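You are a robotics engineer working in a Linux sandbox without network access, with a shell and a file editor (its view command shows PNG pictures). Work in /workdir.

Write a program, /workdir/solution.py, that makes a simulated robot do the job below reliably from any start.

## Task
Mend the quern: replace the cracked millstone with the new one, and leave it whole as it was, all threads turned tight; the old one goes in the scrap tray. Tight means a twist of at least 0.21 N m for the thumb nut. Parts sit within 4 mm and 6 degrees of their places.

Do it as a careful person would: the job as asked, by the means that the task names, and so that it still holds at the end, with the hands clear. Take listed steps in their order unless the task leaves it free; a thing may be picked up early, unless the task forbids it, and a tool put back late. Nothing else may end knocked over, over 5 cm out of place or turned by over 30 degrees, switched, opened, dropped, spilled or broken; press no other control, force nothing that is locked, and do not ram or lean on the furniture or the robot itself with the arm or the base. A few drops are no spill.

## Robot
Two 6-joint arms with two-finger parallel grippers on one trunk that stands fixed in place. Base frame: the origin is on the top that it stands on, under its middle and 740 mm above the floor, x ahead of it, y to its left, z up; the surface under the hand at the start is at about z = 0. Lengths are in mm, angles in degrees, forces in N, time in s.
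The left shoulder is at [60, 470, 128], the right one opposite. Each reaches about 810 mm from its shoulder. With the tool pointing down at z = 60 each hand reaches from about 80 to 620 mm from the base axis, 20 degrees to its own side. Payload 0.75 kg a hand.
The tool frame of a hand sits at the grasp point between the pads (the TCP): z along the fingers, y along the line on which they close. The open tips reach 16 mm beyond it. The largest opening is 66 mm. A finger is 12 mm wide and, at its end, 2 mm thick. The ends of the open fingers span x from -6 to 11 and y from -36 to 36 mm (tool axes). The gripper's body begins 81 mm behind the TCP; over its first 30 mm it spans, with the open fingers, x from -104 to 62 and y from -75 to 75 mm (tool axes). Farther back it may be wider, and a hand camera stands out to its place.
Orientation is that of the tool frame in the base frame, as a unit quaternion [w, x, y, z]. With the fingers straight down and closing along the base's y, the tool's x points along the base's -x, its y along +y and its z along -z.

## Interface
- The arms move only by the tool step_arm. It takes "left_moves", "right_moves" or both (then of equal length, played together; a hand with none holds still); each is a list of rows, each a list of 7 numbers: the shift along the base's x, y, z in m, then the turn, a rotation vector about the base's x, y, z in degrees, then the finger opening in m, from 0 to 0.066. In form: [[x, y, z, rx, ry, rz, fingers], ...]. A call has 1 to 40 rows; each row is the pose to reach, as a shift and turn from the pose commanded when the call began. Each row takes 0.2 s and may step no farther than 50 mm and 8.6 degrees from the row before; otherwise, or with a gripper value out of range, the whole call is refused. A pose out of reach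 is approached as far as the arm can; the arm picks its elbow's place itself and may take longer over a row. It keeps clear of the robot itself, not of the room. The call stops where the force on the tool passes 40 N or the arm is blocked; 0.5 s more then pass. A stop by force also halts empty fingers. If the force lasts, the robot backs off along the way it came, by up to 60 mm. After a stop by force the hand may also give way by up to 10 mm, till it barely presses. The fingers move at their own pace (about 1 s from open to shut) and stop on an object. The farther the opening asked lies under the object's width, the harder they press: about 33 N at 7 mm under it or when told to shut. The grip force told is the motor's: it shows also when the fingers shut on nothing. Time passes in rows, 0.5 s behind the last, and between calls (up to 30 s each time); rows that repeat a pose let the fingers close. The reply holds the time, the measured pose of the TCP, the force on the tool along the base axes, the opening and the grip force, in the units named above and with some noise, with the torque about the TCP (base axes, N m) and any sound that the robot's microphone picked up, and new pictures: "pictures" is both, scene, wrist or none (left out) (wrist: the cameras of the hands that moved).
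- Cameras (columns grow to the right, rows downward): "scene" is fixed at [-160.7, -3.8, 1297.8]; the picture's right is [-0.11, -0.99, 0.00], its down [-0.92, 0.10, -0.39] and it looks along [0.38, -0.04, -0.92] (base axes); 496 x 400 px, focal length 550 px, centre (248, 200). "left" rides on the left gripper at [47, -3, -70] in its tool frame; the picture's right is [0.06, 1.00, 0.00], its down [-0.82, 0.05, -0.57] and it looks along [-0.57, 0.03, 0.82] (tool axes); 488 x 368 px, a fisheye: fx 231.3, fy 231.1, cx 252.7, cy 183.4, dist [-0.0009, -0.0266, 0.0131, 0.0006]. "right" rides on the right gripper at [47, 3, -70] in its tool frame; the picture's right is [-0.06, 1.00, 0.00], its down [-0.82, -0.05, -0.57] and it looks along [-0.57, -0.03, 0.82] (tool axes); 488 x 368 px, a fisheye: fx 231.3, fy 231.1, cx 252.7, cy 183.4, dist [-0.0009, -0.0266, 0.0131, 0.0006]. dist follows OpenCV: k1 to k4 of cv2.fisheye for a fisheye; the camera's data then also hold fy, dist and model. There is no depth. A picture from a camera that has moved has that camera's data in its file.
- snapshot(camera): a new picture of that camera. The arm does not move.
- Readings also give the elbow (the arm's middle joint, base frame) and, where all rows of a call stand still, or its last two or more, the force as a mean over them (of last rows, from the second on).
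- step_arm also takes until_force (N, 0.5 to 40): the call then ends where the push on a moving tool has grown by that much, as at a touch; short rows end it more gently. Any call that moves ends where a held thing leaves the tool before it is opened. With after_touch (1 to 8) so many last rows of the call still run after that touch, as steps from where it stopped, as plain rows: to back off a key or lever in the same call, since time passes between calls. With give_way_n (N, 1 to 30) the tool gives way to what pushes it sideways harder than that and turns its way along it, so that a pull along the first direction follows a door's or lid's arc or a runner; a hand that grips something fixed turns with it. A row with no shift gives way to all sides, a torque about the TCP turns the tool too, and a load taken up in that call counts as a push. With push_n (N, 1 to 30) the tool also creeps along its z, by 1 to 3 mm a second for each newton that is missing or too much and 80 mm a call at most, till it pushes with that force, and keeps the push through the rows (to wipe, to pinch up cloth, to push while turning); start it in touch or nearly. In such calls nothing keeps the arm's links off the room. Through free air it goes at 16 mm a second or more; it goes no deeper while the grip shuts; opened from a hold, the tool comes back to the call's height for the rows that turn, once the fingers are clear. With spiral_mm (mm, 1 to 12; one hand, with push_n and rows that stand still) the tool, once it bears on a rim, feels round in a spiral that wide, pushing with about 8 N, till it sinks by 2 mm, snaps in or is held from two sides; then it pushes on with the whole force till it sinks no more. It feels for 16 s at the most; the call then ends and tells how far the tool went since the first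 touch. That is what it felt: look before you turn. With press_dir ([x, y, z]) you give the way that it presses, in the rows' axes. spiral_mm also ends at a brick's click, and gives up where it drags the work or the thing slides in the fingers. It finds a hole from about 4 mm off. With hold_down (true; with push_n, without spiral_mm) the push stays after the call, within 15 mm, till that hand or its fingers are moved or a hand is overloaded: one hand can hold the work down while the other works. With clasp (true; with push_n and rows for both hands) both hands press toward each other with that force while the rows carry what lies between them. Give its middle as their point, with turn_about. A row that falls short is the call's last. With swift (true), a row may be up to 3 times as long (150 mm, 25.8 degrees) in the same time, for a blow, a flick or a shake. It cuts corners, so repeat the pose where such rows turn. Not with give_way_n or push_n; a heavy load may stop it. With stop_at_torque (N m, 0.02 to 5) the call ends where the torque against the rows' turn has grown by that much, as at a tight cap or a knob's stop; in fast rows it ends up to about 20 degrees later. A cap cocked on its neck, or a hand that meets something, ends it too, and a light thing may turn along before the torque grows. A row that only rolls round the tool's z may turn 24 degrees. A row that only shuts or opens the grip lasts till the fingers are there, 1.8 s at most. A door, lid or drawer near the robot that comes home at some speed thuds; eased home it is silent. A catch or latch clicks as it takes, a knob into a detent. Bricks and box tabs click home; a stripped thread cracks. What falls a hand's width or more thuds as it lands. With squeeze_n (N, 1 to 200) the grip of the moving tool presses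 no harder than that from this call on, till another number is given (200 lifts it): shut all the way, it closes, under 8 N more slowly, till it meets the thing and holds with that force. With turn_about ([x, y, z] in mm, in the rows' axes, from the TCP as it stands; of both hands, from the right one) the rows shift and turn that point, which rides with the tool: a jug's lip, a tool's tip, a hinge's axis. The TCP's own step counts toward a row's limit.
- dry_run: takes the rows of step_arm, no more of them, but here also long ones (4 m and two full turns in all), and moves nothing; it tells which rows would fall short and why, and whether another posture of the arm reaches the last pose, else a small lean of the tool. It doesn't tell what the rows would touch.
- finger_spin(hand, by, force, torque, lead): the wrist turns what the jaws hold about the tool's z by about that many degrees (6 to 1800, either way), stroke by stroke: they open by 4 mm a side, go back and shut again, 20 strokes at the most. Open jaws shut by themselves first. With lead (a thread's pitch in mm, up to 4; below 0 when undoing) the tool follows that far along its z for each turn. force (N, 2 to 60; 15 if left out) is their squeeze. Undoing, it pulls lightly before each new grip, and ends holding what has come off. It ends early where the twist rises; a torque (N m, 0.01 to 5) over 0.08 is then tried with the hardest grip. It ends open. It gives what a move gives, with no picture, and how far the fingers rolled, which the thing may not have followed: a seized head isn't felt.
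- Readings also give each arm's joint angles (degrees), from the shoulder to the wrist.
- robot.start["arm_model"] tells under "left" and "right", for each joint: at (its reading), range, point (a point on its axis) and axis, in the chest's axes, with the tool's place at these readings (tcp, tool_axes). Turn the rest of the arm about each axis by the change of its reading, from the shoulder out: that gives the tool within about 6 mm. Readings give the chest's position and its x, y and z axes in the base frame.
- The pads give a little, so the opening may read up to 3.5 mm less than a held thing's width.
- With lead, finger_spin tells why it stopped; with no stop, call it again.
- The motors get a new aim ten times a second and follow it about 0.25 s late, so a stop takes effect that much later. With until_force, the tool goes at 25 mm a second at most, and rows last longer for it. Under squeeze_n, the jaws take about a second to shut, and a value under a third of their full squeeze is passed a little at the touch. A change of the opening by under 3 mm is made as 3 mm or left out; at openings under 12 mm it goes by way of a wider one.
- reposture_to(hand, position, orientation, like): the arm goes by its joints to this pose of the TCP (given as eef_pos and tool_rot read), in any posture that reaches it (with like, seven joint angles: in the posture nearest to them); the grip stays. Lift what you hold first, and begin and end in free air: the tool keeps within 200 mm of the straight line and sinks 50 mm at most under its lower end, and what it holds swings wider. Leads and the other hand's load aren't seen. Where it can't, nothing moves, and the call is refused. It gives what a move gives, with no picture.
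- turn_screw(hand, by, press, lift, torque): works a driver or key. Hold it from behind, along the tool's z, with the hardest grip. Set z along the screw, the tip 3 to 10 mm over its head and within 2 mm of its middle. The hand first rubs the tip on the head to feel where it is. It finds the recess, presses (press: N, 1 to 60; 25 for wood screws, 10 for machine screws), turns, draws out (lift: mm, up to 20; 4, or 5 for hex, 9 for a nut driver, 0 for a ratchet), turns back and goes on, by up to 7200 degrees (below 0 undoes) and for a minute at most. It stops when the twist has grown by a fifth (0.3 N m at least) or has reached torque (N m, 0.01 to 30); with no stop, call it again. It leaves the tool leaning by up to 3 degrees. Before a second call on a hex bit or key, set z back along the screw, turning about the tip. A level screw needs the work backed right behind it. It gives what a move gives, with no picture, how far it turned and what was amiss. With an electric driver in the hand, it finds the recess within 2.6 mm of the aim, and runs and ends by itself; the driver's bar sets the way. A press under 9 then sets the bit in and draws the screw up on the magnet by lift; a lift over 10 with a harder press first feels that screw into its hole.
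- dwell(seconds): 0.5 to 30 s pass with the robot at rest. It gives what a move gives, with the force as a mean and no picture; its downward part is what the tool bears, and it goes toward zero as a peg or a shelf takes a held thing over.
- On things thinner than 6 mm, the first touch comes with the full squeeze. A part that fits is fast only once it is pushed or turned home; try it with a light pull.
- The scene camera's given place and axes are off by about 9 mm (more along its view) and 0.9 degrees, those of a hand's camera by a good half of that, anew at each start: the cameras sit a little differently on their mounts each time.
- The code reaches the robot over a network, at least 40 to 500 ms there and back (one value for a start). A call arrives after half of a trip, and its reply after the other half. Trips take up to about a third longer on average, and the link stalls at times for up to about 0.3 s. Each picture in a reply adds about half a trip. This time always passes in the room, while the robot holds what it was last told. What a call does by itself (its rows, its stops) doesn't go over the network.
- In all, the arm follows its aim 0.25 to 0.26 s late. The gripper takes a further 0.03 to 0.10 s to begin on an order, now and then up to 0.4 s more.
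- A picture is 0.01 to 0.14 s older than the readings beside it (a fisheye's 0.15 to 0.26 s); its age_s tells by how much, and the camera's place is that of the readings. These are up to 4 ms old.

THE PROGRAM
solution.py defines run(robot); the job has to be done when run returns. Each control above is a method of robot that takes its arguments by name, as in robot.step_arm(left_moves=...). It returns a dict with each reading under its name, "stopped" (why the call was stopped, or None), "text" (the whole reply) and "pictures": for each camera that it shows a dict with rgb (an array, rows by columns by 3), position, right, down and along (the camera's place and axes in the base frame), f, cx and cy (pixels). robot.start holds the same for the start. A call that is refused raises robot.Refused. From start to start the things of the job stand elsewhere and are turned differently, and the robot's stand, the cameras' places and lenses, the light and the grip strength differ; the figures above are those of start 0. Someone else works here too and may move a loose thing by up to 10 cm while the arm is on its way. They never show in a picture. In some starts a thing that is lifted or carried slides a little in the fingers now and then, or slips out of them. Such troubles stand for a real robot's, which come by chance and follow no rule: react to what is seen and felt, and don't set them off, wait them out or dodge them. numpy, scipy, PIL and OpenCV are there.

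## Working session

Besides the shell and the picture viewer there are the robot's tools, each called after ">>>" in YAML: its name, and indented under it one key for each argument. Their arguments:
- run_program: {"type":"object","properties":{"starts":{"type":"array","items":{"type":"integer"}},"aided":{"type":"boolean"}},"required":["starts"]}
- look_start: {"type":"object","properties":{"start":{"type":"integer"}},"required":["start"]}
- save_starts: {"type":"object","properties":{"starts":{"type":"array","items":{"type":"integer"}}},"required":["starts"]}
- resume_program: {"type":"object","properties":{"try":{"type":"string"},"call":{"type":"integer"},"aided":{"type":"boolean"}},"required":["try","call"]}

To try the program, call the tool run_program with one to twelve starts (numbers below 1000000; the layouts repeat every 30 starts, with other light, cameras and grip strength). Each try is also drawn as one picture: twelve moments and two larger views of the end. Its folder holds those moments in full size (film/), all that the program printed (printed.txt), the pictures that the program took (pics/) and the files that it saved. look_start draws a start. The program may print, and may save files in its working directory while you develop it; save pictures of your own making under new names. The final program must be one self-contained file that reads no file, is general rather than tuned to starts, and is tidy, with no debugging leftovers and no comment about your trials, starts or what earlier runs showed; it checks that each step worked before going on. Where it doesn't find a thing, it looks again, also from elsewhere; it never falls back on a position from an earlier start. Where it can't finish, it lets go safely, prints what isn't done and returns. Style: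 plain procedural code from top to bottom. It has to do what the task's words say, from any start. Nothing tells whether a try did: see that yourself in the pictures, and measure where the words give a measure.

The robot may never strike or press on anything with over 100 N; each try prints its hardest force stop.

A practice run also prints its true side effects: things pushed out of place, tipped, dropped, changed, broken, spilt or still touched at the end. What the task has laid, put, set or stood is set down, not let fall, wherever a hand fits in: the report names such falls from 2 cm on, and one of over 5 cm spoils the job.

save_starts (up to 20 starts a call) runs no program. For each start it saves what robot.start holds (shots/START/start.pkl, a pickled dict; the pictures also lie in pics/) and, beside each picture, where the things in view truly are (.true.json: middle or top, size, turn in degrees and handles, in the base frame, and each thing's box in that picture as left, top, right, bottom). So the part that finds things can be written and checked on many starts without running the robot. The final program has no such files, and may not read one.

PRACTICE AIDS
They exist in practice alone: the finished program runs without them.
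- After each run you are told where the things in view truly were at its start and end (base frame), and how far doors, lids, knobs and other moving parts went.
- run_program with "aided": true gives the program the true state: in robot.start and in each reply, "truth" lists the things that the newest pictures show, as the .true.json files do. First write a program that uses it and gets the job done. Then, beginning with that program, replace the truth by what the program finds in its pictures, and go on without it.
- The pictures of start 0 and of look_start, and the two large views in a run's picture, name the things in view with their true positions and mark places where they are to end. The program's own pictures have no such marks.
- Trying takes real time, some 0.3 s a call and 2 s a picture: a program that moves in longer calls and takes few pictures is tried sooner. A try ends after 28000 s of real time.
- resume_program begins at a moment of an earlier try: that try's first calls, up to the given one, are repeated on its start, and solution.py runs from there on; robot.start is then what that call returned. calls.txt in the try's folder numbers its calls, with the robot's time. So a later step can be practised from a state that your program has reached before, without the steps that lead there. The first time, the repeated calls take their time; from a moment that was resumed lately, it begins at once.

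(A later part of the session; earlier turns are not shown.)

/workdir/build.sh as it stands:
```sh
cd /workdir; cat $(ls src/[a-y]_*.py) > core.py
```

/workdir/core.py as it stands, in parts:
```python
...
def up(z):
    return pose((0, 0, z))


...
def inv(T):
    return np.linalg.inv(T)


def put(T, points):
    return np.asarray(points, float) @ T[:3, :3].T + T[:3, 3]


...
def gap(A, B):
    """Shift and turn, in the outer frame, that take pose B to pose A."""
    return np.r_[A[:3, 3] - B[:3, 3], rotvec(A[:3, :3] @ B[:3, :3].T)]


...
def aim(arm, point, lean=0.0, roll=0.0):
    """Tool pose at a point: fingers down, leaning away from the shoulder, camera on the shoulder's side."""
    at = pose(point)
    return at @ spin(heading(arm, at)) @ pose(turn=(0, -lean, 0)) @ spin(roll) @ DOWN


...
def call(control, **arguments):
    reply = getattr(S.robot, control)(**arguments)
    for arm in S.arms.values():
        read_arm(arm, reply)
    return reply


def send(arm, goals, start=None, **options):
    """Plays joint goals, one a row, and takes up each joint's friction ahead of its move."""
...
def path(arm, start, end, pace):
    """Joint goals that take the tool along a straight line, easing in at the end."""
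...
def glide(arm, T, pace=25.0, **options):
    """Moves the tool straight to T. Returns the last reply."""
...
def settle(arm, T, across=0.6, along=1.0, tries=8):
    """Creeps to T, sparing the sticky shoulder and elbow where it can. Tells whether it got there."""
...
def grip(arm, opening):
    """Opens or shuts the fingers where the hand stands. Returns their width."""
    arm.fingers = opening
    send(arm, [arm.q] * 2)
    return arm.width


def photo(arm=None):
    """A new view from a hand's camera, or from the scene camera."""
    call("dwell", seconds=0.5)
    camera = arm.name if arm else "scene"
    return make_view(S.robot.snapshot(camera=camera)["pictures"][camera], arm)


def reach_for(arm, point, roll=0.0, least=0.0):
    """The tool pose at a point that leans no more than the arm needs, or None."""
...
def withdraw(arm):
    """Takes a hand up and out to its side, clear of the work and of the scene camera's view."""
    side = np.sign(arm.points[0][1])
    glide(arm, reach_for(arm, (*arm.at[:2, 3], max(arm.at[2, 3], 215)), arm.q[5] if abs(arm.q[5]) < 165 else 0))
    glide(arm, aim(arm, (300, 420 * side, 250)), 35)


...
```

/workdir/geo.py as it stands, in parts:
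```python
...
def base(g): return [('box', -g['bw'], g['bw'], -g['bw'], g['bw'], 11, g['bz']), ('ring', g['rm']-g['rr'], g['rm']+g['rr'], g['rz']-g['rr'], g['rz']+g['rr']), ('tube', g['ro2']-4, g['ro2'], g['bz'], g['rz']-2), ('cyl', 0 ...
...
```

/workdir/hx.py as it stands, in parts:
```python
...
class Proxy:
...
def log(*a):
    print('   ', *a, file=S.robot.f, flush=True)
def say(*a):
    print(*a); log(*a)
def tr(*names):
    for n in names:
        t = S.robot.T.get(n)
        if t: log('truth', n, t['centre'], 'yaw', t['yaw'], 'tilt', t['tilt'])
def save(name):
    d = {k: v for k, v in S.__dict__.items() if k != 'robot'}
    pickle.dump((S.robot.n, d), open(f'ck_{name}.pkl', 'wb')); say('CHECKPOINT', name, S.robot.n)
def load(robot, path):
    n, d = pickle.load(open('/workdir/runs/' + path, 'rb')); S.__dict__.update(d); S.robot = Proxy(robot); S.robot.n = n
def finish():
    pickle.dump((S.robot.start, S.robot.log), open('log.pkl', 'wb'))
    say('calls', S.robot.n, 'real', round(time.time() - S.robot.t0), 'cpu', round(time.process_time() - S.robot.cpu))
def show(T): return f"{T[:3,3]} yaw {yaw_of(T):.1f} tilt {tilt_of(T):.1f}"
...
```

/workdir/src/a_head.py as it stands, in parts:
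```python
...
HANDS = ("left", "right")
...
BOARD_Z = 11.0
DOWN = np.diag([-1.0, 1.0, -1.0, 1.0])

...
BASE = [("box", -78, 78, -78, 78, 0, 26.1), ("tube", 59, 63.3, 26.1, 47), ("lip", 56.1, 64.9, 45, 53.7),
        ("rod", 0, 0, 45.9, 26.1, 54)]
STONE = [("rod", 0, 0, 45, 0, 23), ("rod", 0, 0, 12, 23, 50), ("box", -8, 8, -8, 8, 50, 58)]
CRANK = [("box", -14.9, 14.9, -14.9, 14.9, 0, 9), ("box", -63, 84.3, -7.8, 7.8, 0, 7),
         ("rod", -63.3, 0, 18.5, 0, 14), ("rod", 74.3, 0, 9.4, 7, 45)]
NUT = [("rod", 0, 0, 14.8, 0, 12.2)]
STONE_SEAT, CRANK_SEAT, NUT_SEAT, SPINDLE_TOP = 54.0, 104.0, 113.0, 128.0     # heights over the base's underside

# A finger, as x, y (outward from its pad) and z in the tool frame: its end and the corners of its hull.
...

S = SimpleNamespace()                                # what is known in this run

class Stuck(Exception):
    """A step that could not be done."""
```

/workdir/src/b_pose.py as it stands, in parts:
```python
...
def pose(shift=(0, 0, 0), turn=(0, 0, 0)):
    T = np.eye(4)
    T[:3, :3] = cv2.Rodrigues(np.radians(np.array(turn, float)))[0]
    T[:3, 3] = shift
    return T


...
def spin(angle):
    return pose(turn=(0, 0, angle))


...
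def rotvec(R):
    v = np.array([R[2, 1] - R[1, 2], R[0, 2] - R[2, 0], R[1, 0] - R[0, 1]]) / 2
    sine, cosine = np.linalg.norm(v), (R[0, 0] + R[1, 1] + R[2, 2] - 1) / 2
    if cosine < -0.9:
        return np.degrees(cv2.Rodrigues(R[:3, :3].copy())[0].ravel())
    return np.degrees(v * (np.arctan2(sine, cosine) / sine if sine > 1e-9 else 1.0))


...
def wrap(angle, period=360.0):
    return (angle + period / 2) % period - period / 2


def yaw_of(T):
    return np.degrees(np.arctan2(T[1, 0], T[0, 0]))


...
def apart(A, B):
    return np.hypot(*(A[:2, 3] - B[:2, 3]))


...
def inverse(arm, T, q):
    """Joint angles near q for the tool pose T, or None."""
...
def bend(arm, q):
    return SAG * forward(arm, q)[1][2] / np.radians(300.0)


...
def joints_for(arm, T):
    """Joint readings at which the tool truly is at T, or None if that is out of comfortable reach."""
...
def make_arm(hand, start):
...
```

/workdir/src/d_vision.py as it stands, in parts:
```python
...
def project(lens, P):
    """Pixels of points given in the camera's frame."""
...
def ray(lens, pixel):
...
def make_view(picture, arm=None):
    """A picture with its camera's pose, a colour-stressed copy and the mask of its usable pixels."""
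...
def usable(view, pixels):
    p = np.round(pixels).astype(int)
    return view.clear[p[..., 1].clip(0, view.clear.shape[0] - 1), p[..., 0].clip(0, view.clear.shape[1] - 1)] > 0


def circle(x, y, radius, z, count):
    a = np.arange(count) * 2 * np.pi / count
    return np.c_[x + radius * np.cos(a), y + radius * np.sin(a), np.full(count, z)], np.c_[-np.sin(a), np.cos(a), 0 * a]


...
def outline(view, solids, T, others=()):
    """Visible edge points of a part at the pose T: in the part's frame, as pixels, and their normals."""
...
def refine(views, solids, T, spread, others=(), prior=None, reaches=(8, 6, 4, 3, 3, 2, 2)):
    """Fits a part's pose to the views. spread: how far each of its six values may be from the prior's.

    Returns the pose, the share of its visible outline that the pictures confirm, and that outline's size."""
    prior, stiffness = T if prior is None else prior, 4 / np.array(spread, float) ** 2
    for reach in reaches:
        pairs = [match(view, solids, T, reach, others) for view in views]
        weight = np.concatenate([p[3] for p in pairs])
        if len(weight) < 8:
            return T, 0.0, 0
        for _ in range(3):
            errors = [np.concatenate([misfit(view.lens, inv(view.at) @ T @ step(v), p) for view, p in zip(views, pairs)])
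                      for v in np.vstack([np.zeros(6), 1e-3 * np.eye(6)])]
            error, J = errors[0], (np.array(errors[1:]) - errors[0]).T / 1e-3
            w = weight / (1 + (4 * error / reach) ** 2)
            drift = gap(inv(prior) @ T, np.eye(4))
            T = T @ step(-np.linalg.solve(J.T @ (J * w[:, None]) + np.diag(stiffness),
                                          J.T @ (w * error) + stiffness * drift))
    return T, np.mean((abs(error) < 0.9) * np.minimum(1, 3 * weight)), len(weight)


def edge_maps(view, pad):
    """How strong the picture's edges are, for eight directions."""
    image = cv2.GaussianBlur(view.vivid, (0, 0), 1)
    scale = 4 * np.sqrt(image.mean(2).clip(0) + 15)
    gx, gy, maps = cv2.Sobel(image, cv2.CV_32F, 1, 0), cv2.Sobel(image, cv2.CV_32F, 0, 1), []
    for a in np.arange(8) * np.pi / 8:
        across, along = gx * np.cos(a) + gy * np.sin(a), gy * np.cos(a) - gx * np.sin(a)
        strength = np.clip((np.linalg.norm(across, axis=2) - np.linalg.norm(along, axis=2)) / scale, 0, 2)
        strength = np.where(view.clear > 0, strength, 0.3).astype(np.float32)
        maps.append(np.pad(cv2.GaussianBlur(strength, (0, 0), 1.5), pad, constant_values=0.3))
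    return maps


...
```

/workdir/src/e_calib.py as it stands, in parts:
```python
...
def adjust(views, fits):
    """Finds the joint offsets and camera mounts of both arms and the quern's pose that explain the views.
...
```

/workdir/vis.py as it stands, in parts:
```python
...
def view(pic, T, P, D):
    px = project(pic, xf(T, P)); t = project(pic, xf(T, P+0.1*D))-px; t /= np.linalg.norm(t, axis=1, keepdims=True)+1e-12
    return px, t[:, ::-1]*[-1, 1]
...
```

View /workdir/v/a.png

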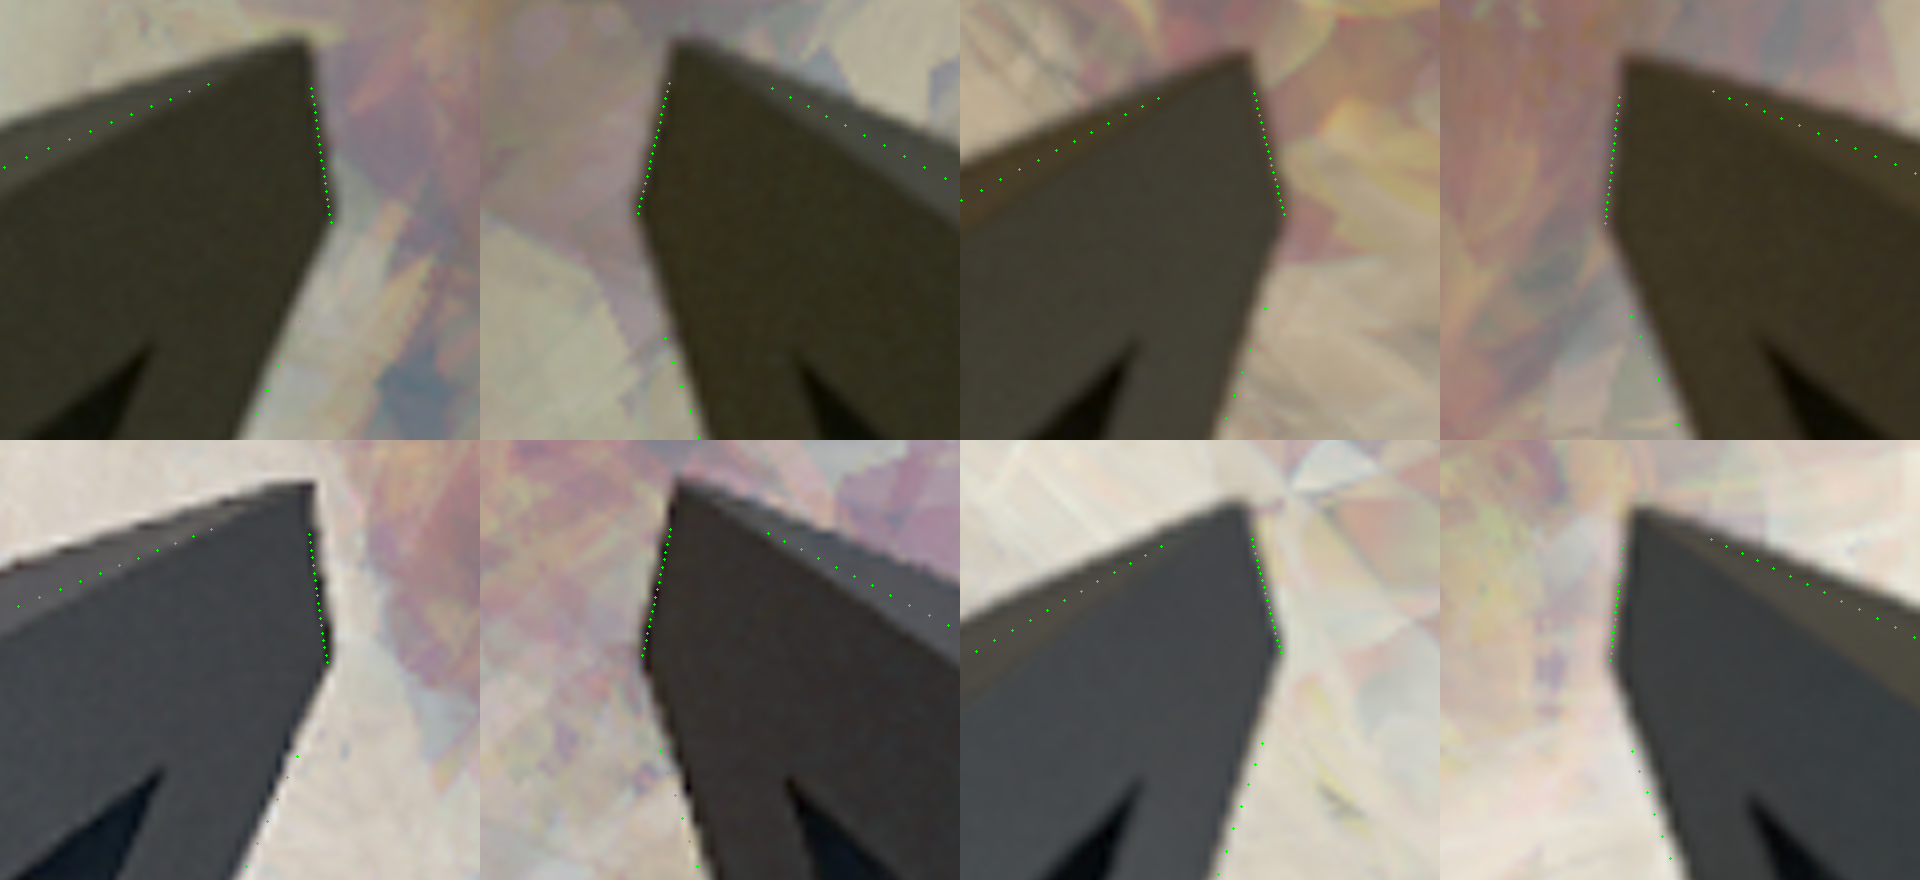

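```bash
cd /workdir; export OMP_NUM_THREADS=1; python3 - <<'E'
s=open('src/d_vision.py').read()
a=s.index("def edge_maps(")
s=s[:a]+'''def likeness(view, part):
    """How well each pixel has the part's colour (0 to 1)."""
    logs = np.log(cv2.GaussianBlur(view.rgb, (0, 0), 1) + 6)
    return np.exp(-0.5 * (((logs[..., ::2] - logs[..., 1:2] - part.tint[0]) / part.tint[1]) ** 2).sum(2))


def painted(view, part, T):
    """How well the part's marks have its colour, if it is at T."""
    pixels = project(view.lens, put(inv(view.at) @ T, part.marks))
    column, row = np.round(pixels[usable(view, pixels)]).astype(int).T
    return np.percentile(likeness(view, part)[row, column], 65) if len(row) else 0.0


def evidence(view, part):
    """Padded maps: how strong the picture's edges are in eight directions, and the part's colour."""
    image = cv2.GaussianBlur(view.vivid, (0, 0), 1)
    scale = 4 * np.sqrt(image.mean(2).clip(0) + 15)
    gx, gy, maps = cv2.Sobel(image, cv2.CV_32F, 1, 0), cv2.Sobel(image, cv2.CV_32F, 0, 1), []
    for a in np.arange(8) * np.pi / 8:
        across, along = gx * np.cos(a) + gy * np.sin(a), gy * np.cos(a) - gx * np.sin(a)
        maps.append(np.clip((np.linalg.norm(across, axis=2) - np.linalg.norm(along, axis=2)) / scale, 0, 1.5))
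    maps = [np.where(view.clear > 0, m, 0.15).astype(np.float32) for m in maps + [likeness(view, part)]]
    return [np.pad(cv2.GaussianBlur(m, (0, 0), 1.5), 2 * SLIDE + 1, constant_values=0.15) for m in maps]


def slide(view, maps, part, T):
    """Slides the part's outline over the picture. Returns the best score and the pose there."""
    def mean(layers, pixels):
        corners = np.round(pixels).astype(int).clip(-SLIDE, np.array(view.clear.shape[::-1]) + SLIDE) + SLIDE + 1
        return sum(maps[k][v:v + 2 * SLIDE + 1:2, u:u + 2 * SLIDE + 1:2] for k, (u, v) in zip(layers, corners)) / len(pixels)

    P, pixels, normals = outline(view, part.solids, T)
    marks = project(view.lens, put(inv(view.at) @ T, part.marks))
    directions = np.round(np.arctan2(normals[:, 1], normals[:, 0]) / np.pi * 8).astype(int) % 8
    score = mean(directions, pixels) * (0.3 + mean([8] * len(marks), marks))
    row, column = np.unravel_index(score.argmax(), score.shape)
    middle, eye = put(T, P.mean(0)), view.at[:3, 3]
    sight = view.at[:3, :3] @ ray(view.lens, project(view.lens, put(inv(view.at), middle)) + 2 * np.array([column, row]) - SLIDE)
    if sight[2] > -0.15:
        return 0.0, T
    return score.max(), pose(eye + sight * (middle[2] - eye[2]) / sight[2] - middle) @ T


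def search(view, part, guesses, spread, others=()):
    """The best fit of a part near any of the guesses: its pose and how sure it is (0 to 1)."""
    maps, hits = evidence(view, part), [(0, T) for T in guesses]
    for keep in (16, 5):
        hits = sorted((slide(view, maps, part, T) for _, T in hits), key=lambda hit: -hit[0])[:keep]
    fits = [refine([view], part.solids, T, spread, others) for _, T in hits]
    return max(((T, share * min(1, 2.5 * painted(view, part, T))) for T, share in fits), key=lambda fit: fit[1])


def around(view, part, centre, radius):
    """Upright guesses that cover a square round a point, at all turns of the part."""
    spacing = 1.6 * SLIDE * np.linalg.norm(view.at[:3, 3] - centre) / view.lens["f"]
    offsets = spacing * np.arange(-int(radius / spacing + 0.5), int(radius / spacing + 0.5) + 1)
    return [pose(centre + np.array([x, y, 0]), (0, 0, yaw)) for x in offsets for y in offsets
            for yaw in np.arange(0, part.period, 15)]


'''
s=s.replace('''    Returns the pose, the share of its visible outline that the pictures confirm, and that outline's size."""''','''    Returns the pose and the share of its visible outline that the pictures confirm."""''')
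s=s.replace("            return T, 0.0, 0\n","            return T, 0.0\n").replace("np.minimum(1, 3 * weight)), len(weight)","np.minimum(1, 3 * weight))")
open('src/d_vision.py','w').write(s)
s=open('src/a_head.py').read()
s=s.replace("DOWN = np.diag","SLIDE = 28                     # pixels that an outline is slid in a search\nDOWN = np.diag")
s=s.replace('''NUT = [("rod", 0, 0, 14.8, 0, 12.2)]
''','''NUT = [("rod", 0, 0, 14.8, 0, 12.2)]
TRAY = [("box", -67.5, 67.5, -67.5, 67.5, 0, 22)]
''')
open('src/a_head.py','w').write(s)
s=open('src/e_calib.py').read()
s=s.replace("WHOLE","S.whole.solids").replace("S.quern","S.base.at")
open('src/e_calib.py','w').write(s)
E
cat > src/f_parts.py <<'E'
# ---------------------------------------------------------------- the parts

def make_part(name, solids, marks, tint, period):
    """marks: points that show its colour; tint: mean and spread of log red/green and log blue/green."""
    return SimpleNamespace(name=name, solids=solids, marks=np.array(marks, float), tint=np.array(tint),
                           period=period, at=None)


def stacked(*layers):
    """The solids of parts that sit on one axis, each at its height."""
    return [(*solid[:-2], solid[-2] + z, solid[-1] + z) for solids, z in layers for solid in solids]


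def make_parts():
    red, face = [(1.25, -0.6), (0.4, 0.7)], circle(0, 0, 34, 23, 12)[0]
    bar = np.array([(-70, 0, 14), (-63, 9, 14), (-63, -9, 14), (-55, 0, 14), (-30, 0, 7), (30, 0, 7), (48, 0, 7)])
    S.base = make_part("quern base", BASE, circle(0, 0, 72, 26, 12)[0], [(0.6, -0.9), (0.3, 0.5)], 90)
    S.old = make_part("cracked millstone", STONE, face, [(0.2, -0.65), (0.2, 0.3)], 90)
    S.new = make_part("new millstone", STONE, face, [(-0.02, 0.0), (0.12, 0.15)], 90)
    S.crank = make_part("crank", CRANK, bar, red, 360)
    S.nut = make_part("thumb nut", NUT, circle(0, 0, 9.5, 12.5, 8)[0], [(0.28, -1.3), (0.2, 0.7)], 15)
    S.tray = make_part("scrap tray", TRAY, circle(0, 0, 48, 4, 12)[0], [(0.02, -0.08), (0.12, 0.15)], 90)
    whole = stacked((BASE, 0), (STONE, STONE_SEAT), (CRANK, CRANK_SEAT), (NUT, NUT_SEAT))
    S.whole = make_part("quern", whole, bar + [0, 0, CRANK_SEAT], red, 360)
    S.parts = [S.base, S.old, S.new, S.crank, S.nut, S.tray]


E
sh build.sh
cat > t7.py <<'E'
from hx import *
import json
make_parts()
for k in range(0,20):
    S.scene_fix=np.eye(4)
    st=pickle.load(open(f'shots/{k}/start.pkl','rb')); T={t['name']:t for t in json.load(open(f'shots/{k}/pics/000_scene.true.json'))['things']}
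    v=make_view(st['pictures']['scene']); out=[]
    for part,name,centre,radius in ((S.whole,'thumb nut',(300,0,11),170),(S.new,'millstone',(250,0,11),400),(S.tray,'scrap tray',(250,0,11),400)):
        t=time.time(); g=[x for x in around(v,part,np.array(centre),radius) if 0<x[0,3]<520]
        F,good=search(v,part,g,[30,30,0.1,0.1,0.1,10])
        out.append(f"{name} {F[:2,3]-T[name]['centre'][:2] if name in T else None} y{wrap(yaw_of(F)-T[name]['yaw'],part.period) if name in T else 0:.0f} {good:.2f} n{len(g)} {time.time()-t:.1f}s")
    print(k,*out,sep=' | ')
E
python3 t7.py
```

```text
0 | thumb nut [ 11.4 -18.5] y-0 0.78 n480 2.6s | millstone [ 11.9 -19.8] y-33 0.81 n270 0.5s | scrap tray [ 11.1 -18.2] y-1 0.75 n270 0.5s
1 | thumb nut [ 3.9 -1.9] y-1 0.74 n216 1.3s | millstone [ 5.5 -0.2] y43 0.78 n210 0.5s | scrap tray [-0.5 -2.3] y-1 0.70 n210 0.4s
2 | thumb nut [-5.9 -5.7] y0 0.76 n480 2.5s | millstone [-12.9  -9.1] y36 0.51 n270 0.5s | scrap tray [-6.  -9.6] y1 0.71 n270 0.4s
3 | thumb nut [23.   3.9] y1 0.62 n480 2.5s | millstone [23.7  8.3] y11 0.66 n270 0.5s | scrap tray [28.4  1.4] y0 0.70 n270 0.4s
4 | thumb nut [6.3 3.2] y-180 0.72 n216 1.3s | millstone [12.6  0.9] y29 0.60 n210 0.4s | scrap tray [7.7 9.5] y0 0.92 n210 0.4s
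5 | thumb nut [4.3 8.3] y-0 0.67 n480 2.5s | millstone [6.6 7.9] y-8 0.76 n270 0.5s | scrap tray [4.6 9.8] y0 0.62 n270 0.4s
6 | thumb nut [-5.8 -1.7] y-1 0.70 n216 1.3s | millstone [-3.6  0.4] y39 0.79 n168 0.4s | scrap tray [-12.3  -4.7] y-1 0.68 n168 0.3s
7 | thumb nut [-5.8  5.9] y-0 0.78 n600 3.0s | millstone [-3.6  7. ] y17 0.78 n270 0.5s | scrap tray [-7.4  8.3] y0 0.93 n270 0.4s
8 | thumb nut [ -4.5 -14.4] y-0 0.85 n216 1.3s | millstone [ -2.3 -17.9] y8 0.80 n210 0.4s | scrap tray [-17.4 -13.6] y0 0.73 n210 0.4s
9 | thumb nut [-3.4 -5.4] y-1 0.76 n216 1.3s | millstone [ 0.4 -4.1] y20 0.78 n210 0.5s | scrap tray [-7.9 -6.6] y-1 0.70 n210 0.4s
10 | thumb nut [0.7 1.8] y-1 0.73 n600 3.1s | millstone [1.5 0.8] y20 0.74 n270 0.5s | scrap tray [-1.   5.3] y0 0.75 n270 0.4s
11 | thumb nut [20.3 -8.6] y-1 0.80 n216 1.4s | millstone [21.3 -9.8] y2 0.80 n168 0.4s | scrap tray [22.8 -7.7] y-0 0.79 n168 0.4s
12 | thumb nut [-8.4 -4.5] y1 0.74 n600 3.2s | millstone [-9.9 -4.4] y-35 0.81 n270 0.5s | scrap tray [-7.  -3.4] y1 0.74 n270 0.4s
13 | thumb nut [-6.2  3.5] y-0 0.83 n216 1.3s | millstone [-4.9  1.9] y-12 0.76 n210 0.4s | scrap tray [-6.5  3.9] y-0 0.83 n210 0.4s
14 | thumb nut [-9.6  8.6] y-1 0.67 n600 3.0s | millstone [-8.2  9.6] y-7 0.66 n270 0.5s | scrap tray [-11.5   9.5] y0 0.71 n270 0.4s
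15 | thumb nut [-4.   9.3] y-0 0.75 n216 1.3s | millstone [-4.3 10.1] y-25 0.75 n270 0.5s | scrap tray [-5.   8.3] y0 0.68 n270 0.4s
16 | thumb nut [ -4.9 -21.9] y-1 0.67 n480 2.5s | millstone [ -6.2 -19.6] y-40 0.73 n270 0.5s | scrap tray [ -7.8 -27.5] y0 0.67 n270 0.4s
17 | thumb nut [-22.   -3.7] y-0 0.76 n216 1.3s | millstone [-19.2  -6.2] y29 0.80 n168 0.4s | scrap tray [-20.1  -0.9] y0 0.65 n168 0.4s
18 | thumb nut [-10.9  -4.6] y1 0.68 n216 1.4s | millstone [-14.6  -1.7] y-5 0.74 n210 0.5s | scrap tray [-9.9 -8.7] y0 0.91 n210 0.4s
19 | thumb nut [ 8.1 -0.7] y-1 0.72 n600 3.2s | millstone [ 9.9 -2.9] y0 0.78 n396 0.7s | scrap tray [7.  1.7] y-0 0.66 n396 0.6s
```

```bash
cd /workdir; export OMP_NUM_THREADS=1; cat >> src/e_calib.py <<'E'
def viewpoint(arm, target, lean, roll, swing, distance):
    """A tool pose that points at the target from a distance, leaning at least so much."""
    for lean in np.arange(lean, 50, 3):
        T = pose(target) @ spin(swing) @ pose(-target) @ aim(arm, target, lean, roll)
        T = T @ up(-max(distance, (220 - target[2]) / -T[2, 2]))
        if joints_for(arm, T) is not None:
            return T
    return None


def find_quern():
    """The whole quern's rough pose in the scene camera's picture, and that view."""
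    for _ in range(3):
        view = photo()
        guesses = around(view, S.whole, np.array([300, 0, BOARD_Z]), 190)
        T, sure = search(view, S.whole, guesses, [30, 30, 0.1, 0.1, 0.1, 10])
        if sure > 0.45:
            return T, view
    raise Stuck("the quern was not found")


def calibrate():
    """Looks at the quern from all round with each hand, and finds where the hands and the quern truly are."""
    for _ in range(3):
        S.base.at, overview = find_quern()
        rough, views, fits = S.base.at, [], []
        guesses = [rough @ pose((x, y, z), (0, 0, yaw)) for x in (-28, 0, 28) for y in (-28, 0, 28)
                   for z in (-14, 0, 14) for yaw in (-7, 0, 7)]
        for arm in S.arms.values():
            for angles in VIEWPOINTS:
                T = viewpoint(arm, put(rough, (0, 0, 90)), *angles)
                if T is None:
                    continue
                glide(arm, T, 35)
                view = photo(arm)
                fit, sure = search(view, S.whole, guesses, [20, 20, 20, 6, 6, 8])
                if sure > 0.3:
                    views.append(view)
                    fits.append(inv(view.at) @ fit)
            withdraw(arm)
        if min(sum(view.arm is arm for view in views) for arm in S.arms.values()) >= 6:
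            shares = adjust(views, fits)
            if np.sort(shares)[1] > 0.45:
                S.scene_fix = pose(S.base.at[:3, 3] - rough[:3, 3]) @ S.scene_fix
                return views, shares
    raise Stuck("the hands could not be calibrated on the quern")


E
python3 - <<'E'
s=open('/workdir/src/a_head.py').read()
s=s.replace("S = SimpleNamespace()",'''# Calibration views: lean, roll, swing round the quern and distance.
VIEWPOINTS = [(0, 0, 0, 170), (0, 80, 0, 0), (0, 160, 0, 0), (32, 150, 0, 0), (30, 50, 35, 0), (38, 0, 0, 170),
              (30, -50, -35, 0), (0, -150, 0, 0), (0, -70, 0, 0), (10, 0, 0, 0)]

S = SimpleNamespace()''')
open('/workdir/src/a_head.py','w').write(s)
E
sh build.sh
cat > solution.py <<'E'
import sys; sys.path.insert(0, '/workdir')
from hx import *
def run(robot):
    S.robot = Proxy(robot); S.scene_fix = np.eye(4); make_parts()
    S.arms = {h: make_arm(h, robot.start) for h in HANDS}
    try:
        for arm in S.arms.values():
            T = aim(arm, (300, 420 * np.sign(arm.points[0][1]), 250))
            glide(arm, T, 35)
            r = rotvec(T[:3, :3]); a = np.radians(np.linalg.norm(r)) / 2
            call('reposture_to', hand=arm.name, position=T[:3, 3].tolist(), orientation=[float(np.cos(a)), *(np.sin(a) * r / np.linalg.norm(r)).tolist()])
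            arm.command = joints_for(arm, T) + bend(arm, arm.q)
            arm.command = inverse(arm, T, arm.command)
            log(arm.command - arm.q)
        views, shares = calibrate()
        pickle.dump(views, open('views.pkl', 'wb'))
        say(np.round(shares, 2).tolist(), show(S.base.at)); tr('thumb nut')
        for arm in S.arms.values(): say(arm.offsets, arm.mount[:3, 3])
        save('cal')
        arm = min(S.arms.values(), key=lambda a: apart(pose(a.points[0]), S.base.at))
        c = S.base.at[:3, 3]
        glide(arm, reach_for(arm, (c[0], c[1], 215)), 35)
        arm.fingers = 46
        glide(arm, aim(arm, (c[0], c[1], 165), 0, -160))
        z = 142
        for k in range(4):
            T = aim(arm, (c[0], c[1], z), 0, -160)
            glide(arm, T, 8); log('settled', settle(arm, T), gap(T, arm.at))
            v = photo(arm); tr('thumb nut', 'quern crank', 'quern base')
            grip(arm, 0)
            q0 = arm.q.copy()
            for j in range(2):
                send(arm, [arm.q + [0, 0, 0, 0, 0, 8 * i] for i in range(1, 21)])
            log('joints', arm.q - q0)
            v = photo(arm); tr('thumb nut', 'quern crank', 'quern base')
            grip(arm, 46)
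            for j in range(2):
                send(arm, [arm.q - [0, 0, 0, 0, 0, 8 * i] for i in range(1, 21)])
            z += 1.5
            save(f'stroke{k}')
    finally:
        finish()
E
```

```text
(no output)
```

>>> run_program:
  starts: [0]
  aided: true

```text
start 0: the program ran to its end; ended at 331 s after 163 calls; force stops 0; side effects: none; picture: runs/010_start0/film.png
truly, at the start (base frame, mm): quern base middle [317.0, -12.0, 75.0], turned -48.0 degrees; millstone middle [303.0, 202.0, 40.0], turned 93.0 degrees; quern crank middle [312.0, -6.0, 140.0], turned -48.0 degrees; thumb nut middle [311.0, -5.0, 130.0], turned -48.0 degrees; cracked millstone middle [311.0, -5.0, 94.0], turned -48.0 degrees; scrap top [244.0, -213.0, 15.0], turned -88.0 degrees; scrap tray middle [244.0, -213.0, 22.0], turned -88.0 degrees; quern board middle [308.0, -18.0, 6.0], turned -88.0 degrees; quern leaflet middle [645.0, -22.0, 133.0], turned -77.0 degrees
truly, at the end (base frame, mm): quern base middle [322.0, -11.0, 75.0], turned -38.0 degrees; millstone middle [303.0, 202.0, 40.0], turned 93.0 degrees; quern crank middle [316.0, -6.0, 139.0], turned -38.0 degrees; thumb nut middle [314.0, -5.0, 130.0], turned -55.0 degrees; cracked millstone middle [314.0, -5.0, 94.0], turned -38.0 degrees; scrap top [244.0, -213.0, 15.0], turned -88.0 degrees; quern board middle [308.0, -18.0, 6.0], turned -88.0 degrees; scrap tray middle [244.0, -213.0, 22.0], turned -88.0 degrees; quern leaflet middle [645.0, -22.0, 133.0], turned -77.0 degrees
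[0.81, 0.85, 0.82, 0.8, 0.71, 0.72, 0.68, 0.81, 0.81, 0.8, 0.77, 0.82, 0.8, 0.7, 0.68, 0.71, 0.58, 0.84, 0.84, 0.73] [309.8  -4.4  11. ] yaw -47.0 tilt 0.0
[-1.   0.6 -1.   1.1  2.3  2.3] [ 41.5   1.3 -62.6]
[ 1.1  0.8 -0.9 -2.6 -0.2 -7.6] [ 43.3   2.  -69.2]
CHECKPOINT cal 85
CHECKPOINT stroke0 105
CHECKPOINT stroke1 126
CHECKPOINT stroke2 142
CHECKPOINT stroke3 163
calls 163 real 371 cpu 23
```

```bash
cd /workdir; sed -n '1,8p;85,400p' runs/010_start0/log.txt | cut -c1-220 | grep -v -e dwell -e snapshot
```

```text
1 step_arm t=4.6  l rows=20 at=[302.5 378.8 258.1] tilt=[-0.6 -0.1] j7=10.6 F=[3.0, -1.7, 1.6] T=[0.02, -0.03, 0.01] w=66.0/0.0
2 step_arm t=6.3  l rows=5 at=[297.4 421.7 256.3] tilt=[-0.7 -0.4] j7=-0.5 F=[2.9, -1.0, 2.5] T=[0.01, 0.1, 0.0] w=66.0/0.0
3 reposture_to t=7.2 hand=left l rows=0 at=[298.  421.1 248.3] tilt=[-0.   0.4] j7=-0.1 F=[0.5, 0.9, 1.7] T=[-0.03, 0.04, -0.04] w=66.0/0.1
    [ 0.3  0.1 -0.  -0.1 -0.1  0. ]
4 step_arm t=11.8  r rows=20 at=[ 305.9 -345.8  257.4] tilt=[0.4 0.4] j7=17.7 F=[3.2, 1.6, 1.1] T=[-0.02, 0.07, -0.02] w=66.0/0.0
5 step_arm t=14.1  r rows=8 at=[ 297.5 -423.6  257.2] tilt=[ 0.9 -0.8] j7=-1.5 F=[1.2, 0.5, 1.8] T=[-0.06, 0.07, -0.01] w=66.0/0.0
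6 reposture_to t=14.9 hand=right r rows=0 at=[ 297.3 -420.6  247.8] tilt=[0.1 0.6] j7=-0.2 F=[0.4, -0.6, 2.3] T=[-0.01, 0.09, 0.02] w=66.0/0.1
    [ 0.2  0.1 -0.1 -0.3 -0.2  0.1]
83 step_arm t=181.1  r rows=8 at=[312.6 -39.9 219. ] tilt=[-0.2 -0.1] j7=0.4 F=[-3.8, -6.4, -2.6] T=[0.07, -0.04, 0.0] w=66.0/0.0
84 step_arm t=185.7  r rows=20 at=[ 300.7 -342.6  250.3] tilt=[ 0.6 -1.1] j7=6.2 F=[2.5, 0.6, 2.1] T=[0.09, -0.09, 0.0] w=66.0/0.1
85 step_arm t=187.6  r rows=6 at=[ 295.4 -419.1  261.6] tilt=[ 0.4 -2.1] j7=0.1 F=[3.6, 1.4, 2.3] T=[0.04, -0.07, -0.01] w=66.0/0.1
    [0.81, 0.85, 0.82, 0.8, 0.71, 0.72, 0.68, 0.81, 0.81, 0.8, 0.77, 0.82, 0.8, 0.7, 0.68, 0.71, 0.58, 0.84, 0.84, 0.73] [309.8  -4.4  11. ] yaw -47.0 tilt 0.0
    truth thumb nut [311.0, -5.0, 130.0] yaw -48.0 tilt 0
    [-1.   0.6 -1.   1.1  2.3  2.3] [ 41.5   1.3 -62.6]
    [ 1.1  0.8 -0.9 -2.6 -0.2 -7.6] [ 43.3   2.  -69.2]
    CHECKPOINT cal 85
86 step_arm t=195.7  r rows=20 at=[ 307.3 -138.2  231.8] tilt=[ 1.8 -2.7] j7=12.2 F=[-2.5, -3.7, -2.8] T=[0.05, -0.06, 0.01] w=66.0/0.0
87 step_arm t=198.3  r rows=10 at=[311.   -7.3 216.8] tilt=[ 2.6 -1.3] j7=7.4 F=[-2.8, -7.0, -3.3] T=[0.05, 0.02, -0.03] w=66.0/0.1
88 step_arm t=202.9  r rows=20 at=[310.1  -5.6 173.5] tilt=[ 0.1 -0.1] j7=140.8 F=[-2.4, -4.1, -2.1] T=[0.1, -0.01, -0.04] w=46.0/0.0
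89 step_arm t=204.6  r rows=5 at=[310.2  -4.4 162.5] tilt=[-0.3  0.2] j7=167.1 F=[0.3, 0.7, 2.4] T=[-0.07, 0.02, 0.03] w=46.0/0.0
90 step_arm t=206.1  r rows=4 at=[310.6  -4.  141.1] tilt=[-0.2  0.1] j7=167.6 F=[4.6, 7.9, 1.0] T=[-0.08, 0.06, 0.03] w=46.0/0.1
91 step_arm t=207.1  r rows=2 at=[309.1  -5.7 141.4] tilt=[-0.3  0.3] j7=167.4 F=[2.5, 4.4, -0.4] T=[0.03, -0.07, 0.01] w=46.0/0.1
92 step_arm t=208.2  r rows=2 at=[309.2  -5.4 141.9] tilt=[-0.2  0.1] j7=167.8 F=[2.4, 3.5, -0.8] T=[-0.11, 0.05, -0.02] w=46.0/0.1
93 step_arm t=209.2  r rows=2 at=[309.9  -2.4 141.9] tilt=[ 0.4 -0.3] j7=167.5 F=[3.1, 6.4, 0.7] T=[-0.07, 0.01, -0.02] w=46.0/0.0
94 step_arm t=210.2  r rows=2 at=[309.4  -5.  142.3] tilt=[0.  0.1] j7=167.6 F=[0.6, 1.5, -1.9] T=[0.11, -0.05, 0.02] w=46.0/0.0
95 step_arm t=211.3  r rows=2 at=[309.9  -4.2 142.7] tilt=[0.1 0. ] j7=167.6 F=[1.1, 0.8, 0.0] T=[-0.09, 0.05, 0.02] w=46.0/0.0
    settled True [-0.  -0.2 -0.7 -0.1 -0.   0.1]
    truth thumb nut [311.0, -5.0, 130.0] yaw -48.0 tilt 0
    truth quern crank [312.0, -6.0, 140.0] yaw -48.0 tilt 0
    truth quern base [317.0, -12.0, 75.0] yaw -48.0 tilt 0
98 step_arm t=214.0  r rows=2 at=[309.8  -3.3 143.3] tilt=[ 0.5 -0.1] j7=167.2 F=[2.9, 4.0, 0.5] T=[0.03, 0.28, 0.0] w=28.3/33.6
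99 step_arm t=215.1  r rows=20 at=[309.8  -3.3 143.2] tilt=[ 0.6 -0.2] j7=173.3 F=[4.7, 7.0, 1.2] T=[-0.2, 0.05, 0.3] w=28.3/32.7 # right hand out of reach, approached as far as the arm can: row 2 (row 2: joint 6 at its 
100 step_arm t=215.9  r rows=20 at=[309.8  -3.3 143.2] tilt=[ 0.7 -0.1] j7=173.5 F=[2.7, 5.6, -0.6] T=[-0.16, -0.04, 0.23] w=28.3/32.8 # right hand out of reach, approached as far as the arm can: row 1 (row 1: joint 6 at
    joints [-0.  -0.2  0.4  0.1 -0.4  6.3]
    truth thumb nut [311.0, -5.0, 130.0] yaw -54.0 tilt 0
    truth quern crank [312.0, -6.0, 140.0] yaw -48.0 tilt 0
    truth quern base [317.0, -12.0, 75.0] yaw -48.0 tilt 0
103 step_arm t=218.4  r rows=2 at=[310.6  -3.7 143.4] tilt=[ 0.7 -0.2] j7=175.3 F=[3.0, 5.5, -0.1] T=[-0.08, 0.01, -0.01] w=46.3/0.1
104 step_arm t=223.1  r rows=20 at=[311.8  -3.6 143. ] tilt=[ 0.8 -0.7] j7=15.8 F=[2.4, 5.1, 0.9] T=[0.08, -0.07, 0.02] w=46.3/0.0
105 step_arm t=227.8  r rows=20 at=[309.9  -4.3 143.8] tilt=[0.9 0.1] j7=-144.3 F=[-0.7, -2.8, -2.0] T=[0.02, 0.01, 0.0] w=46.3/0.1
    CHECKPOINT stroke0 105
106 step_arm t=232.5  r rows=20 at=[311.3  -6.3 143.8] tilt=[ 0.3 -0.4] j7=0.4 F=[-0.8, -2.0, -0.8] T=[-0.01, -0.02, -0.02] w=46.3/0.1
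107 step_arm t=237.2  r rows=20 at=[311.7  -6.3 146.7] tilt=[-0.3 -0.4] j7=145.6 F=[-1.0, -1.1, -0.7] T=[-0.07, 0.03, 0.03] w=46.3/0.2
108 step_arm t=238.7  r rows=4 at=[312.3  -6.5 148.1] tilt=[-0.4 -0.6] j7=167.6 F=[-3.0, -5.8, -2.7] T=[0.08, -0.04, -0.02] w=46.3/0.1
109 step_arm t=239.9  r rows=3 at=[311.6  -4.5 147.9] tilt=[ 0.2 -0.5] j7=167.3 F=[-1.5, -2.1, 1.3] T=[-0.07, 0.01, -0.01] w=46.3/0.0
110 step_arm t=241.0  r rows=2 at=[310.5  -3.8 141. ] tilt=[ 0.3 -0.1] j7=167.3 F=[1.1, 3.7, 2.4] T=[-0.09, -0.02, 0.0] w=46.3/0.0
111 step_arm t=242.1  r rows=2 at=[309.3  -5.1 142.8] tilt=[-0.2  0.1] j7=167.9 F=[-3.3, -6.1, -1.4] T=[0.12, 0.0, 0.03] w=46.3/0.0
112 step_arm t=243.1  r rows=2 at=[310.2  -3.8 144. ] tilt=[ 0.3 -0.2] j7=167.4 F=[0.4, 0.6, 0.6] T=[-0.09, 0.02, 0.03] w=46.3/0.0
113 step_arm t=244.1  r rows=2 at=[309.7  -3.8 144. ] tilt=[0.3 0.2] j7=167.6 F=[-0.7, 0.1, -0.1] T=[0.07, -0.08, 0.01] w=46.3/0.1
114 step_arm t=245.2  r rows=2 at=[309.4  -5.7 144. ] tilt=[-0.2  0.2] j7=167.6 F=[-4.1, -4.9, -1.7] T=[0.1, 0.0, 0.0] w=46.3/0.0
115 step_arm t=246.2  r rows=2 at=[310.6  -4.6 145.4] tilt=[-0.2 -0.3] j7=167.5 F=[-3.5, -7.3, -1.7] T=[0.1, -0.04, -0.03] w=46.3/0.0
116 step_arm t=247.3  r rows=2 at=[310.1  -3.8 142.7] tilt=[ 0. -0.] j7=167.5 F=[-0.3, -1.7, -0.5] T=[0.05, -0.06, 0.01] w=46.3/0.1
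    settled False [-0.3 -0.6  0.8 -0.   0.  -0. ]
    truth thumb nut [311.0, -5.0, 130.0] yaw -54.0 tilt 0
    truth quern crank [312.0, -6.0, 140.0] yaw -48.0 tilt 0
    truth quern base [317.0, -12.0, 75.0] yaw -48.0 tilt 0
119 step_arm t=250.0  r rows=2 at=[309.7  -3.6 142.6] tilt=[ 0. -0.] j7=167.9 F=[0.1, 0.7, 2.4] T=[-0.04, 0.09, 0.0] w=28.1/33.4
120 step_arm t=251.0  r rows=20 at=[309.8  -3.3 142.6] tilt=[ 0.1 -0.1] j7=172.8 F=[2.0, 3.4, 6.9] T=[-0.16, 0.0, 0.37] w=28.1/32.9 # right hand out of reach, approached as far as the arm can: row 2 (row 2: joint 6 at it
121 step_arm t=251.9  r rows=20 at=[309.9  -3.3 142.6] tilt=[ 0.2 -0. ] j7=173.0 F=[1.9, 3.8, 4.9] T=[-0.1, -0.16, 0.3] w=28.1/32.9 # right hand out of reach, approached as far as the arm can: row 1 (row 1: joint 6 at it
    joints [-0.  -0.1  0.1  0.1 -0.2  5.1]
    truth thumb nut [311.0, -5.0, 130.0] yaw -58.0 tilt 0
    truth quern crank [312.0, -6.0, 139.0] yaw -48.0 tilt 0
    truth quern base [317.0, -12.0, 75.0] yaw -48.0 tilt 0
124 step_arm t=255.0  r rows=2 at=[313.3  -5.3 140.4] tilt=[0.2 0.2] j7=175.2 F=[1.9, 3.6, 1.8] T=[-0.04, 0.06, -0.01] w=46.1/0.1
125 step_arm t=259.6  r rows=20 at=[314.5  -5.2 138.6] tilt=[ 0.1 -0.5] j7=15.9 F=[1.5, 3.4, 1.8] T=[-0.03, 0.09, -0.03] w=46.1/0.0
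126 step_arm t=264.4  r rows=20 at=[313.5  -6.6 138.2] tilt=[0.4 0.4] j7=-144.6 F=[0.8, 2.5, 0.8] T=[-0.07, 0.08, 0.02] w=45.1/0.0
    CHECKPOINT stroke1 126
127 step_arm t=269.0  r rows=20 at=[312.6  -6.3 140.3] tilt=[-0.2 -0.6] j7=0.5 F=[-1.7, -1.6, -0.9] T=[0.04, -0.03, 0.03] w=45.1/0.1
128 step_arm t=273.6  r rows=20 at=[309.6  -3.8 148.8] tilt=[-0.4 -0.7] j7=145.6 F=[1.0, 1.1, 0.6] T=[-0.09, 0.04, 0.01] w=45.1/0.0
129 step_arm t=275.1  r rows=4 at=[309.   -2.1 150.2] tilt=[-0.1 -0.8] j7=167.0 F=[-0.6, -1.1, -0.9] T=[-0.01, -0.02, 0.01] w=45.1/0.0
130 step_arm t=276.3  r rows=3 at=[308.4  -3.2 146.4] tilt=[-0.3  0.2] j7=167.8 F=[1.0, 1.9, 1.7] T=[-0.09, 0.01, 0.01] w=45.1/0.2
131 step_arm t=277.4  r rows=2 at=[308.3  -3.4 142.4] tilt=[-0.4  0.2] j7=167.8 F=[5.0, 7.7, 2.0] T=[-0.02, 0.09, 0.0] w=45.1/0.0
132 step_arm t=278.4  r rows=2 at=[310.1  -4.5 144.6] tilt=[-0.1 -0. ] j7=167.7 F=[3.8, 7.1, 0.4] T=[0.08, 0.02, -0.01] w=45.1/0.0
    settled True [-0.2  0.1  0.4  0.1  0.   0.1]
    truth thumb nut [314.0, -5.0, 130.0] yaw -48.0 tilt 0
    truth quern crank [316.0, -6.0, 139.0] yaw -38.0 tilt 0
    truth quern base [322.0, -11.0, 75.0] yaw -38.0 tilt 0
135 step_arm t=281.2  r rows=2 at=[313.2  -6.2 145. ] tilt=[-0.3 -0.3] j7=167.5 F=[6.3, 9.1, -0.8] T=[0.03, 0.28, 0.03] w=28.6/32.9
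136 step_arm t=282.3  r rows=20 at=[313.   -6.5 145. ] tilt=[-0.1 -0.1] j7=172.3 F=[5.9, 8.5, -0.5] T=[-0.09, 0.05, 0.45] w=28.6/33.3 # right hand out of reach, approached as far as the arm can: row 2 (row 2: joint 6 at 
137 step_arm t=283.2  r rows=20 at=[312.9  -6.5 145. ] tilt=[-0.1 -0.1] j7=172.6 F=[4.5, 9.1, -0.3] T=[-0.11, -0.11, 0.36] w=28.7/32.6 # right hand out of reach, approached as far as the arm can: row 1 (row 1: joint 6 at
    joints [-0.  -0.2  0.3  0.2 -0.2  5. ]
    truth thumb nut [314.0, -5.0, 130.0] yaw -52.0 tilt 0
    truth quern crank [316.0, -6.0, 139.0] yaw -38.0 tilt 0
    truth quern base [322.0, -11.0, 75.0] yaw -38.0 tilt 0
140 step_arm t=285.7  r rows=2 at=[312.8  -7.  145.3] tilt=[-0.2 -0.1] j7=175.1 F=[2.6, 4.7, -1.0] T=[0.06, -0.06, -0.01] w=45.6/0.1
141 step_arm t=290.4  r rows=20 at=[315.2  -7.3 144.8] tilt=[ 0.2 -1. ] j7=16.1 F=[4.7, 8.6, 1.6] T=[-0.05, 0.08, 0.0] w=45.6/0.0
142 step_arm t=295.0  r rows=20 at=[312.3  -8.5 149.3] tilt=[ 0.9 -0.1] j7=-144.3 F=[-1.8, -1.7, -1.8] T=[0.03, -0.07, 0.0] w=45.6/0.1
    CHECKPOINT stroke2 142
143 step_arm t=299.7  r rows=20 at=[312.7  -8.5 153.6] tilt=[ 0.5 -1.4] j7=0.3 F=[-0.7, -1.8, -0.1] T=[-0.01, 0.06, 0.0] w=45.6/0.1
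144 step_arm t=304.4  r rows=20 at=[309.7  -4.1 154.4] tilt=[-0.1 -0.6] j7=144.9 F=[-1.1, -2.7, -0.3] T=[-0.08, 0.0, 0.01] w=45.6/0.1
145 step_arm t=305.8  r rows=4 at=[308.9  -3.  155.7] tilt=[ 0.2 -0.6] j7=167.2 F=[-2.3, -3.0, -1.1] T=[0.04, 0.04, 0.0] w=45.6/0.1
146 step_arm t=307.0  r rows=3 at=[309.8  -3.1 148.9] tilt=[ 0.2 -0.5] j7=167.2 F=[1.3, 0.9, 1.5] T=[-0.01, 0.01, -0.02] w=45.6/0.0
147 step_arm t=308.1  r rows=2 at=[310.   -3.7 147.2] tilt=[0.3 0. ] j7=167.7 F=[-0.2, -0.1, 0.7] T=[-0.01, -0.07, -0.01] w=45.6/0.1
148 step_arm t=309.1  r rows=2 at=[309.5  -5.6 145.9] tilt=[-0.4  0.1] j7=167.6 F=[0.2, 1.0, 2.1] T=[-0.07, 0.02, 0.02] w=45.6/0.1
149 step_arm t=310.1  r rows=2 at=[308.8  -4.1 145.5] tilt=[-0.1  0.3] j7=167.3 F=[-0.9, -2.5, -0.2] T=[-0.09, 0.06, -0.02] w=45.6/0.1
150 step_arm t=311.2  r rows=2 at=[309.8  -3.7 146.4] tilt=[-0.  0.] j7=167.5 F=[1.0, 2.6, 0.8] T=[-0.07, 0.04, 0.03] w=45.6/0.0
151 step_arm t=312.2  r rows=2 at=[310.4  -4.1 146.7] tilt=[-0.2 -0.2] j7=167.7 F=[1.5, 4.0, 0.4] T=[0.05, 0.01, -0.01] w=45.6/0.0
152 step_arm t=313.2  r rows=2 at=[310.1  -5.2 146.6] tilt=[-0.3 -0.2] j7=167.6 F=[2.1, 3.9, 0.0] T=[0.07, -0.04, -0.01] w=45.6/0.0
153 step_arm t=314.3  r rows=2 at=[309.4  -3.4 146.9] tilt=[0.1 0.2] j7=167.3 F=[1.8, 3.5, -0.3] T=[-0.06, -0.01, 0.0] w=45.6/0.0
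    settled False [ 0.4 -1.  -0.4 -0.1 -0.2 -0.2]
    truth thumb nut [314.0, -5.0, 130.0] yaw -52.0 tilt 0
    truth quern crank [316.0, -6.0, 139.0] yaw -38.0 tilt 0
    truth quern base [322.0, -11.0, 75.0] yaw -38.0 tilt 0
156 step_arm t=317.1  r rows=2 at=[313.5  -5.2 147.5] tilt=[0.5 0.3] j7=166.9 F=[0.2, -1.9, -3.1] T=[0.22, 0.06, -0.02] w=28.2/33.0
157 step_arm t=318.1  r rows=20 at=[313.5  -4.8 147.4] tilt=[0.4 0.1] j7=171.8 F=[5.2, 7.0, 1.2] T=[-0.03, 0.15, 0.55] w=28.4/32.1 # right hand out of reach, approached as far as the arm can: row 2 (row 2: joint 6 at its
158 step_arm t=319.0  r rows=20 at=[313.5  -4.8 147.4] tilt=[0.4 0.1] j7=172.1 F=[5.7, 7.9, 1.1] T=[0.0, 0.18, 0.47] w=28.4/32.8 # right hand out of reach, approached as far as the arm can: row 1 (row 1: joint 6 at its e
    joints [ 0.1  0.1 -0.1 -0.2 -0.   5.2]
    truth thumb nut [314.0, -5.0, 130.0] yaw -55.0 tilt 0
    truth quern crank [316.0, -6.0, 139.0] yaw -38.0 tilt 0
    truth quern base [322.0, -11.0, 75.0] yaw -38.0 tilt 0
161 step_arm t=321.7  r rows=2 at=[312.1  -4.3 147. ] tilt=[0.6 0.6] j7=175.3 F=[3.7, 6.7, 2.0] T=[-0.1, 0.11, 0.03] w=46.4/0.0
162 step_arm t=326.4  r rows=20 at=[312.6  -4.4 146.7] tilt=[-0.3 -1.4] j7=16.5 F=[2.5, 4.8, 0.7] T=[-0.04, 0.04, -0.03] w=46.4/0.0
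163 step_arm t=331.0  r rows=20 at=[310.6  -5.6 149.1] tilt=[1.1 0.4] j7=-144.5 F=[-1.9, -3.6, -2.3] T=[0.07, -0.04, -0.02] w=46.4/0.0
    CHECKPOINT stroke3 163
    calls 163 real 371 cpu 23
```

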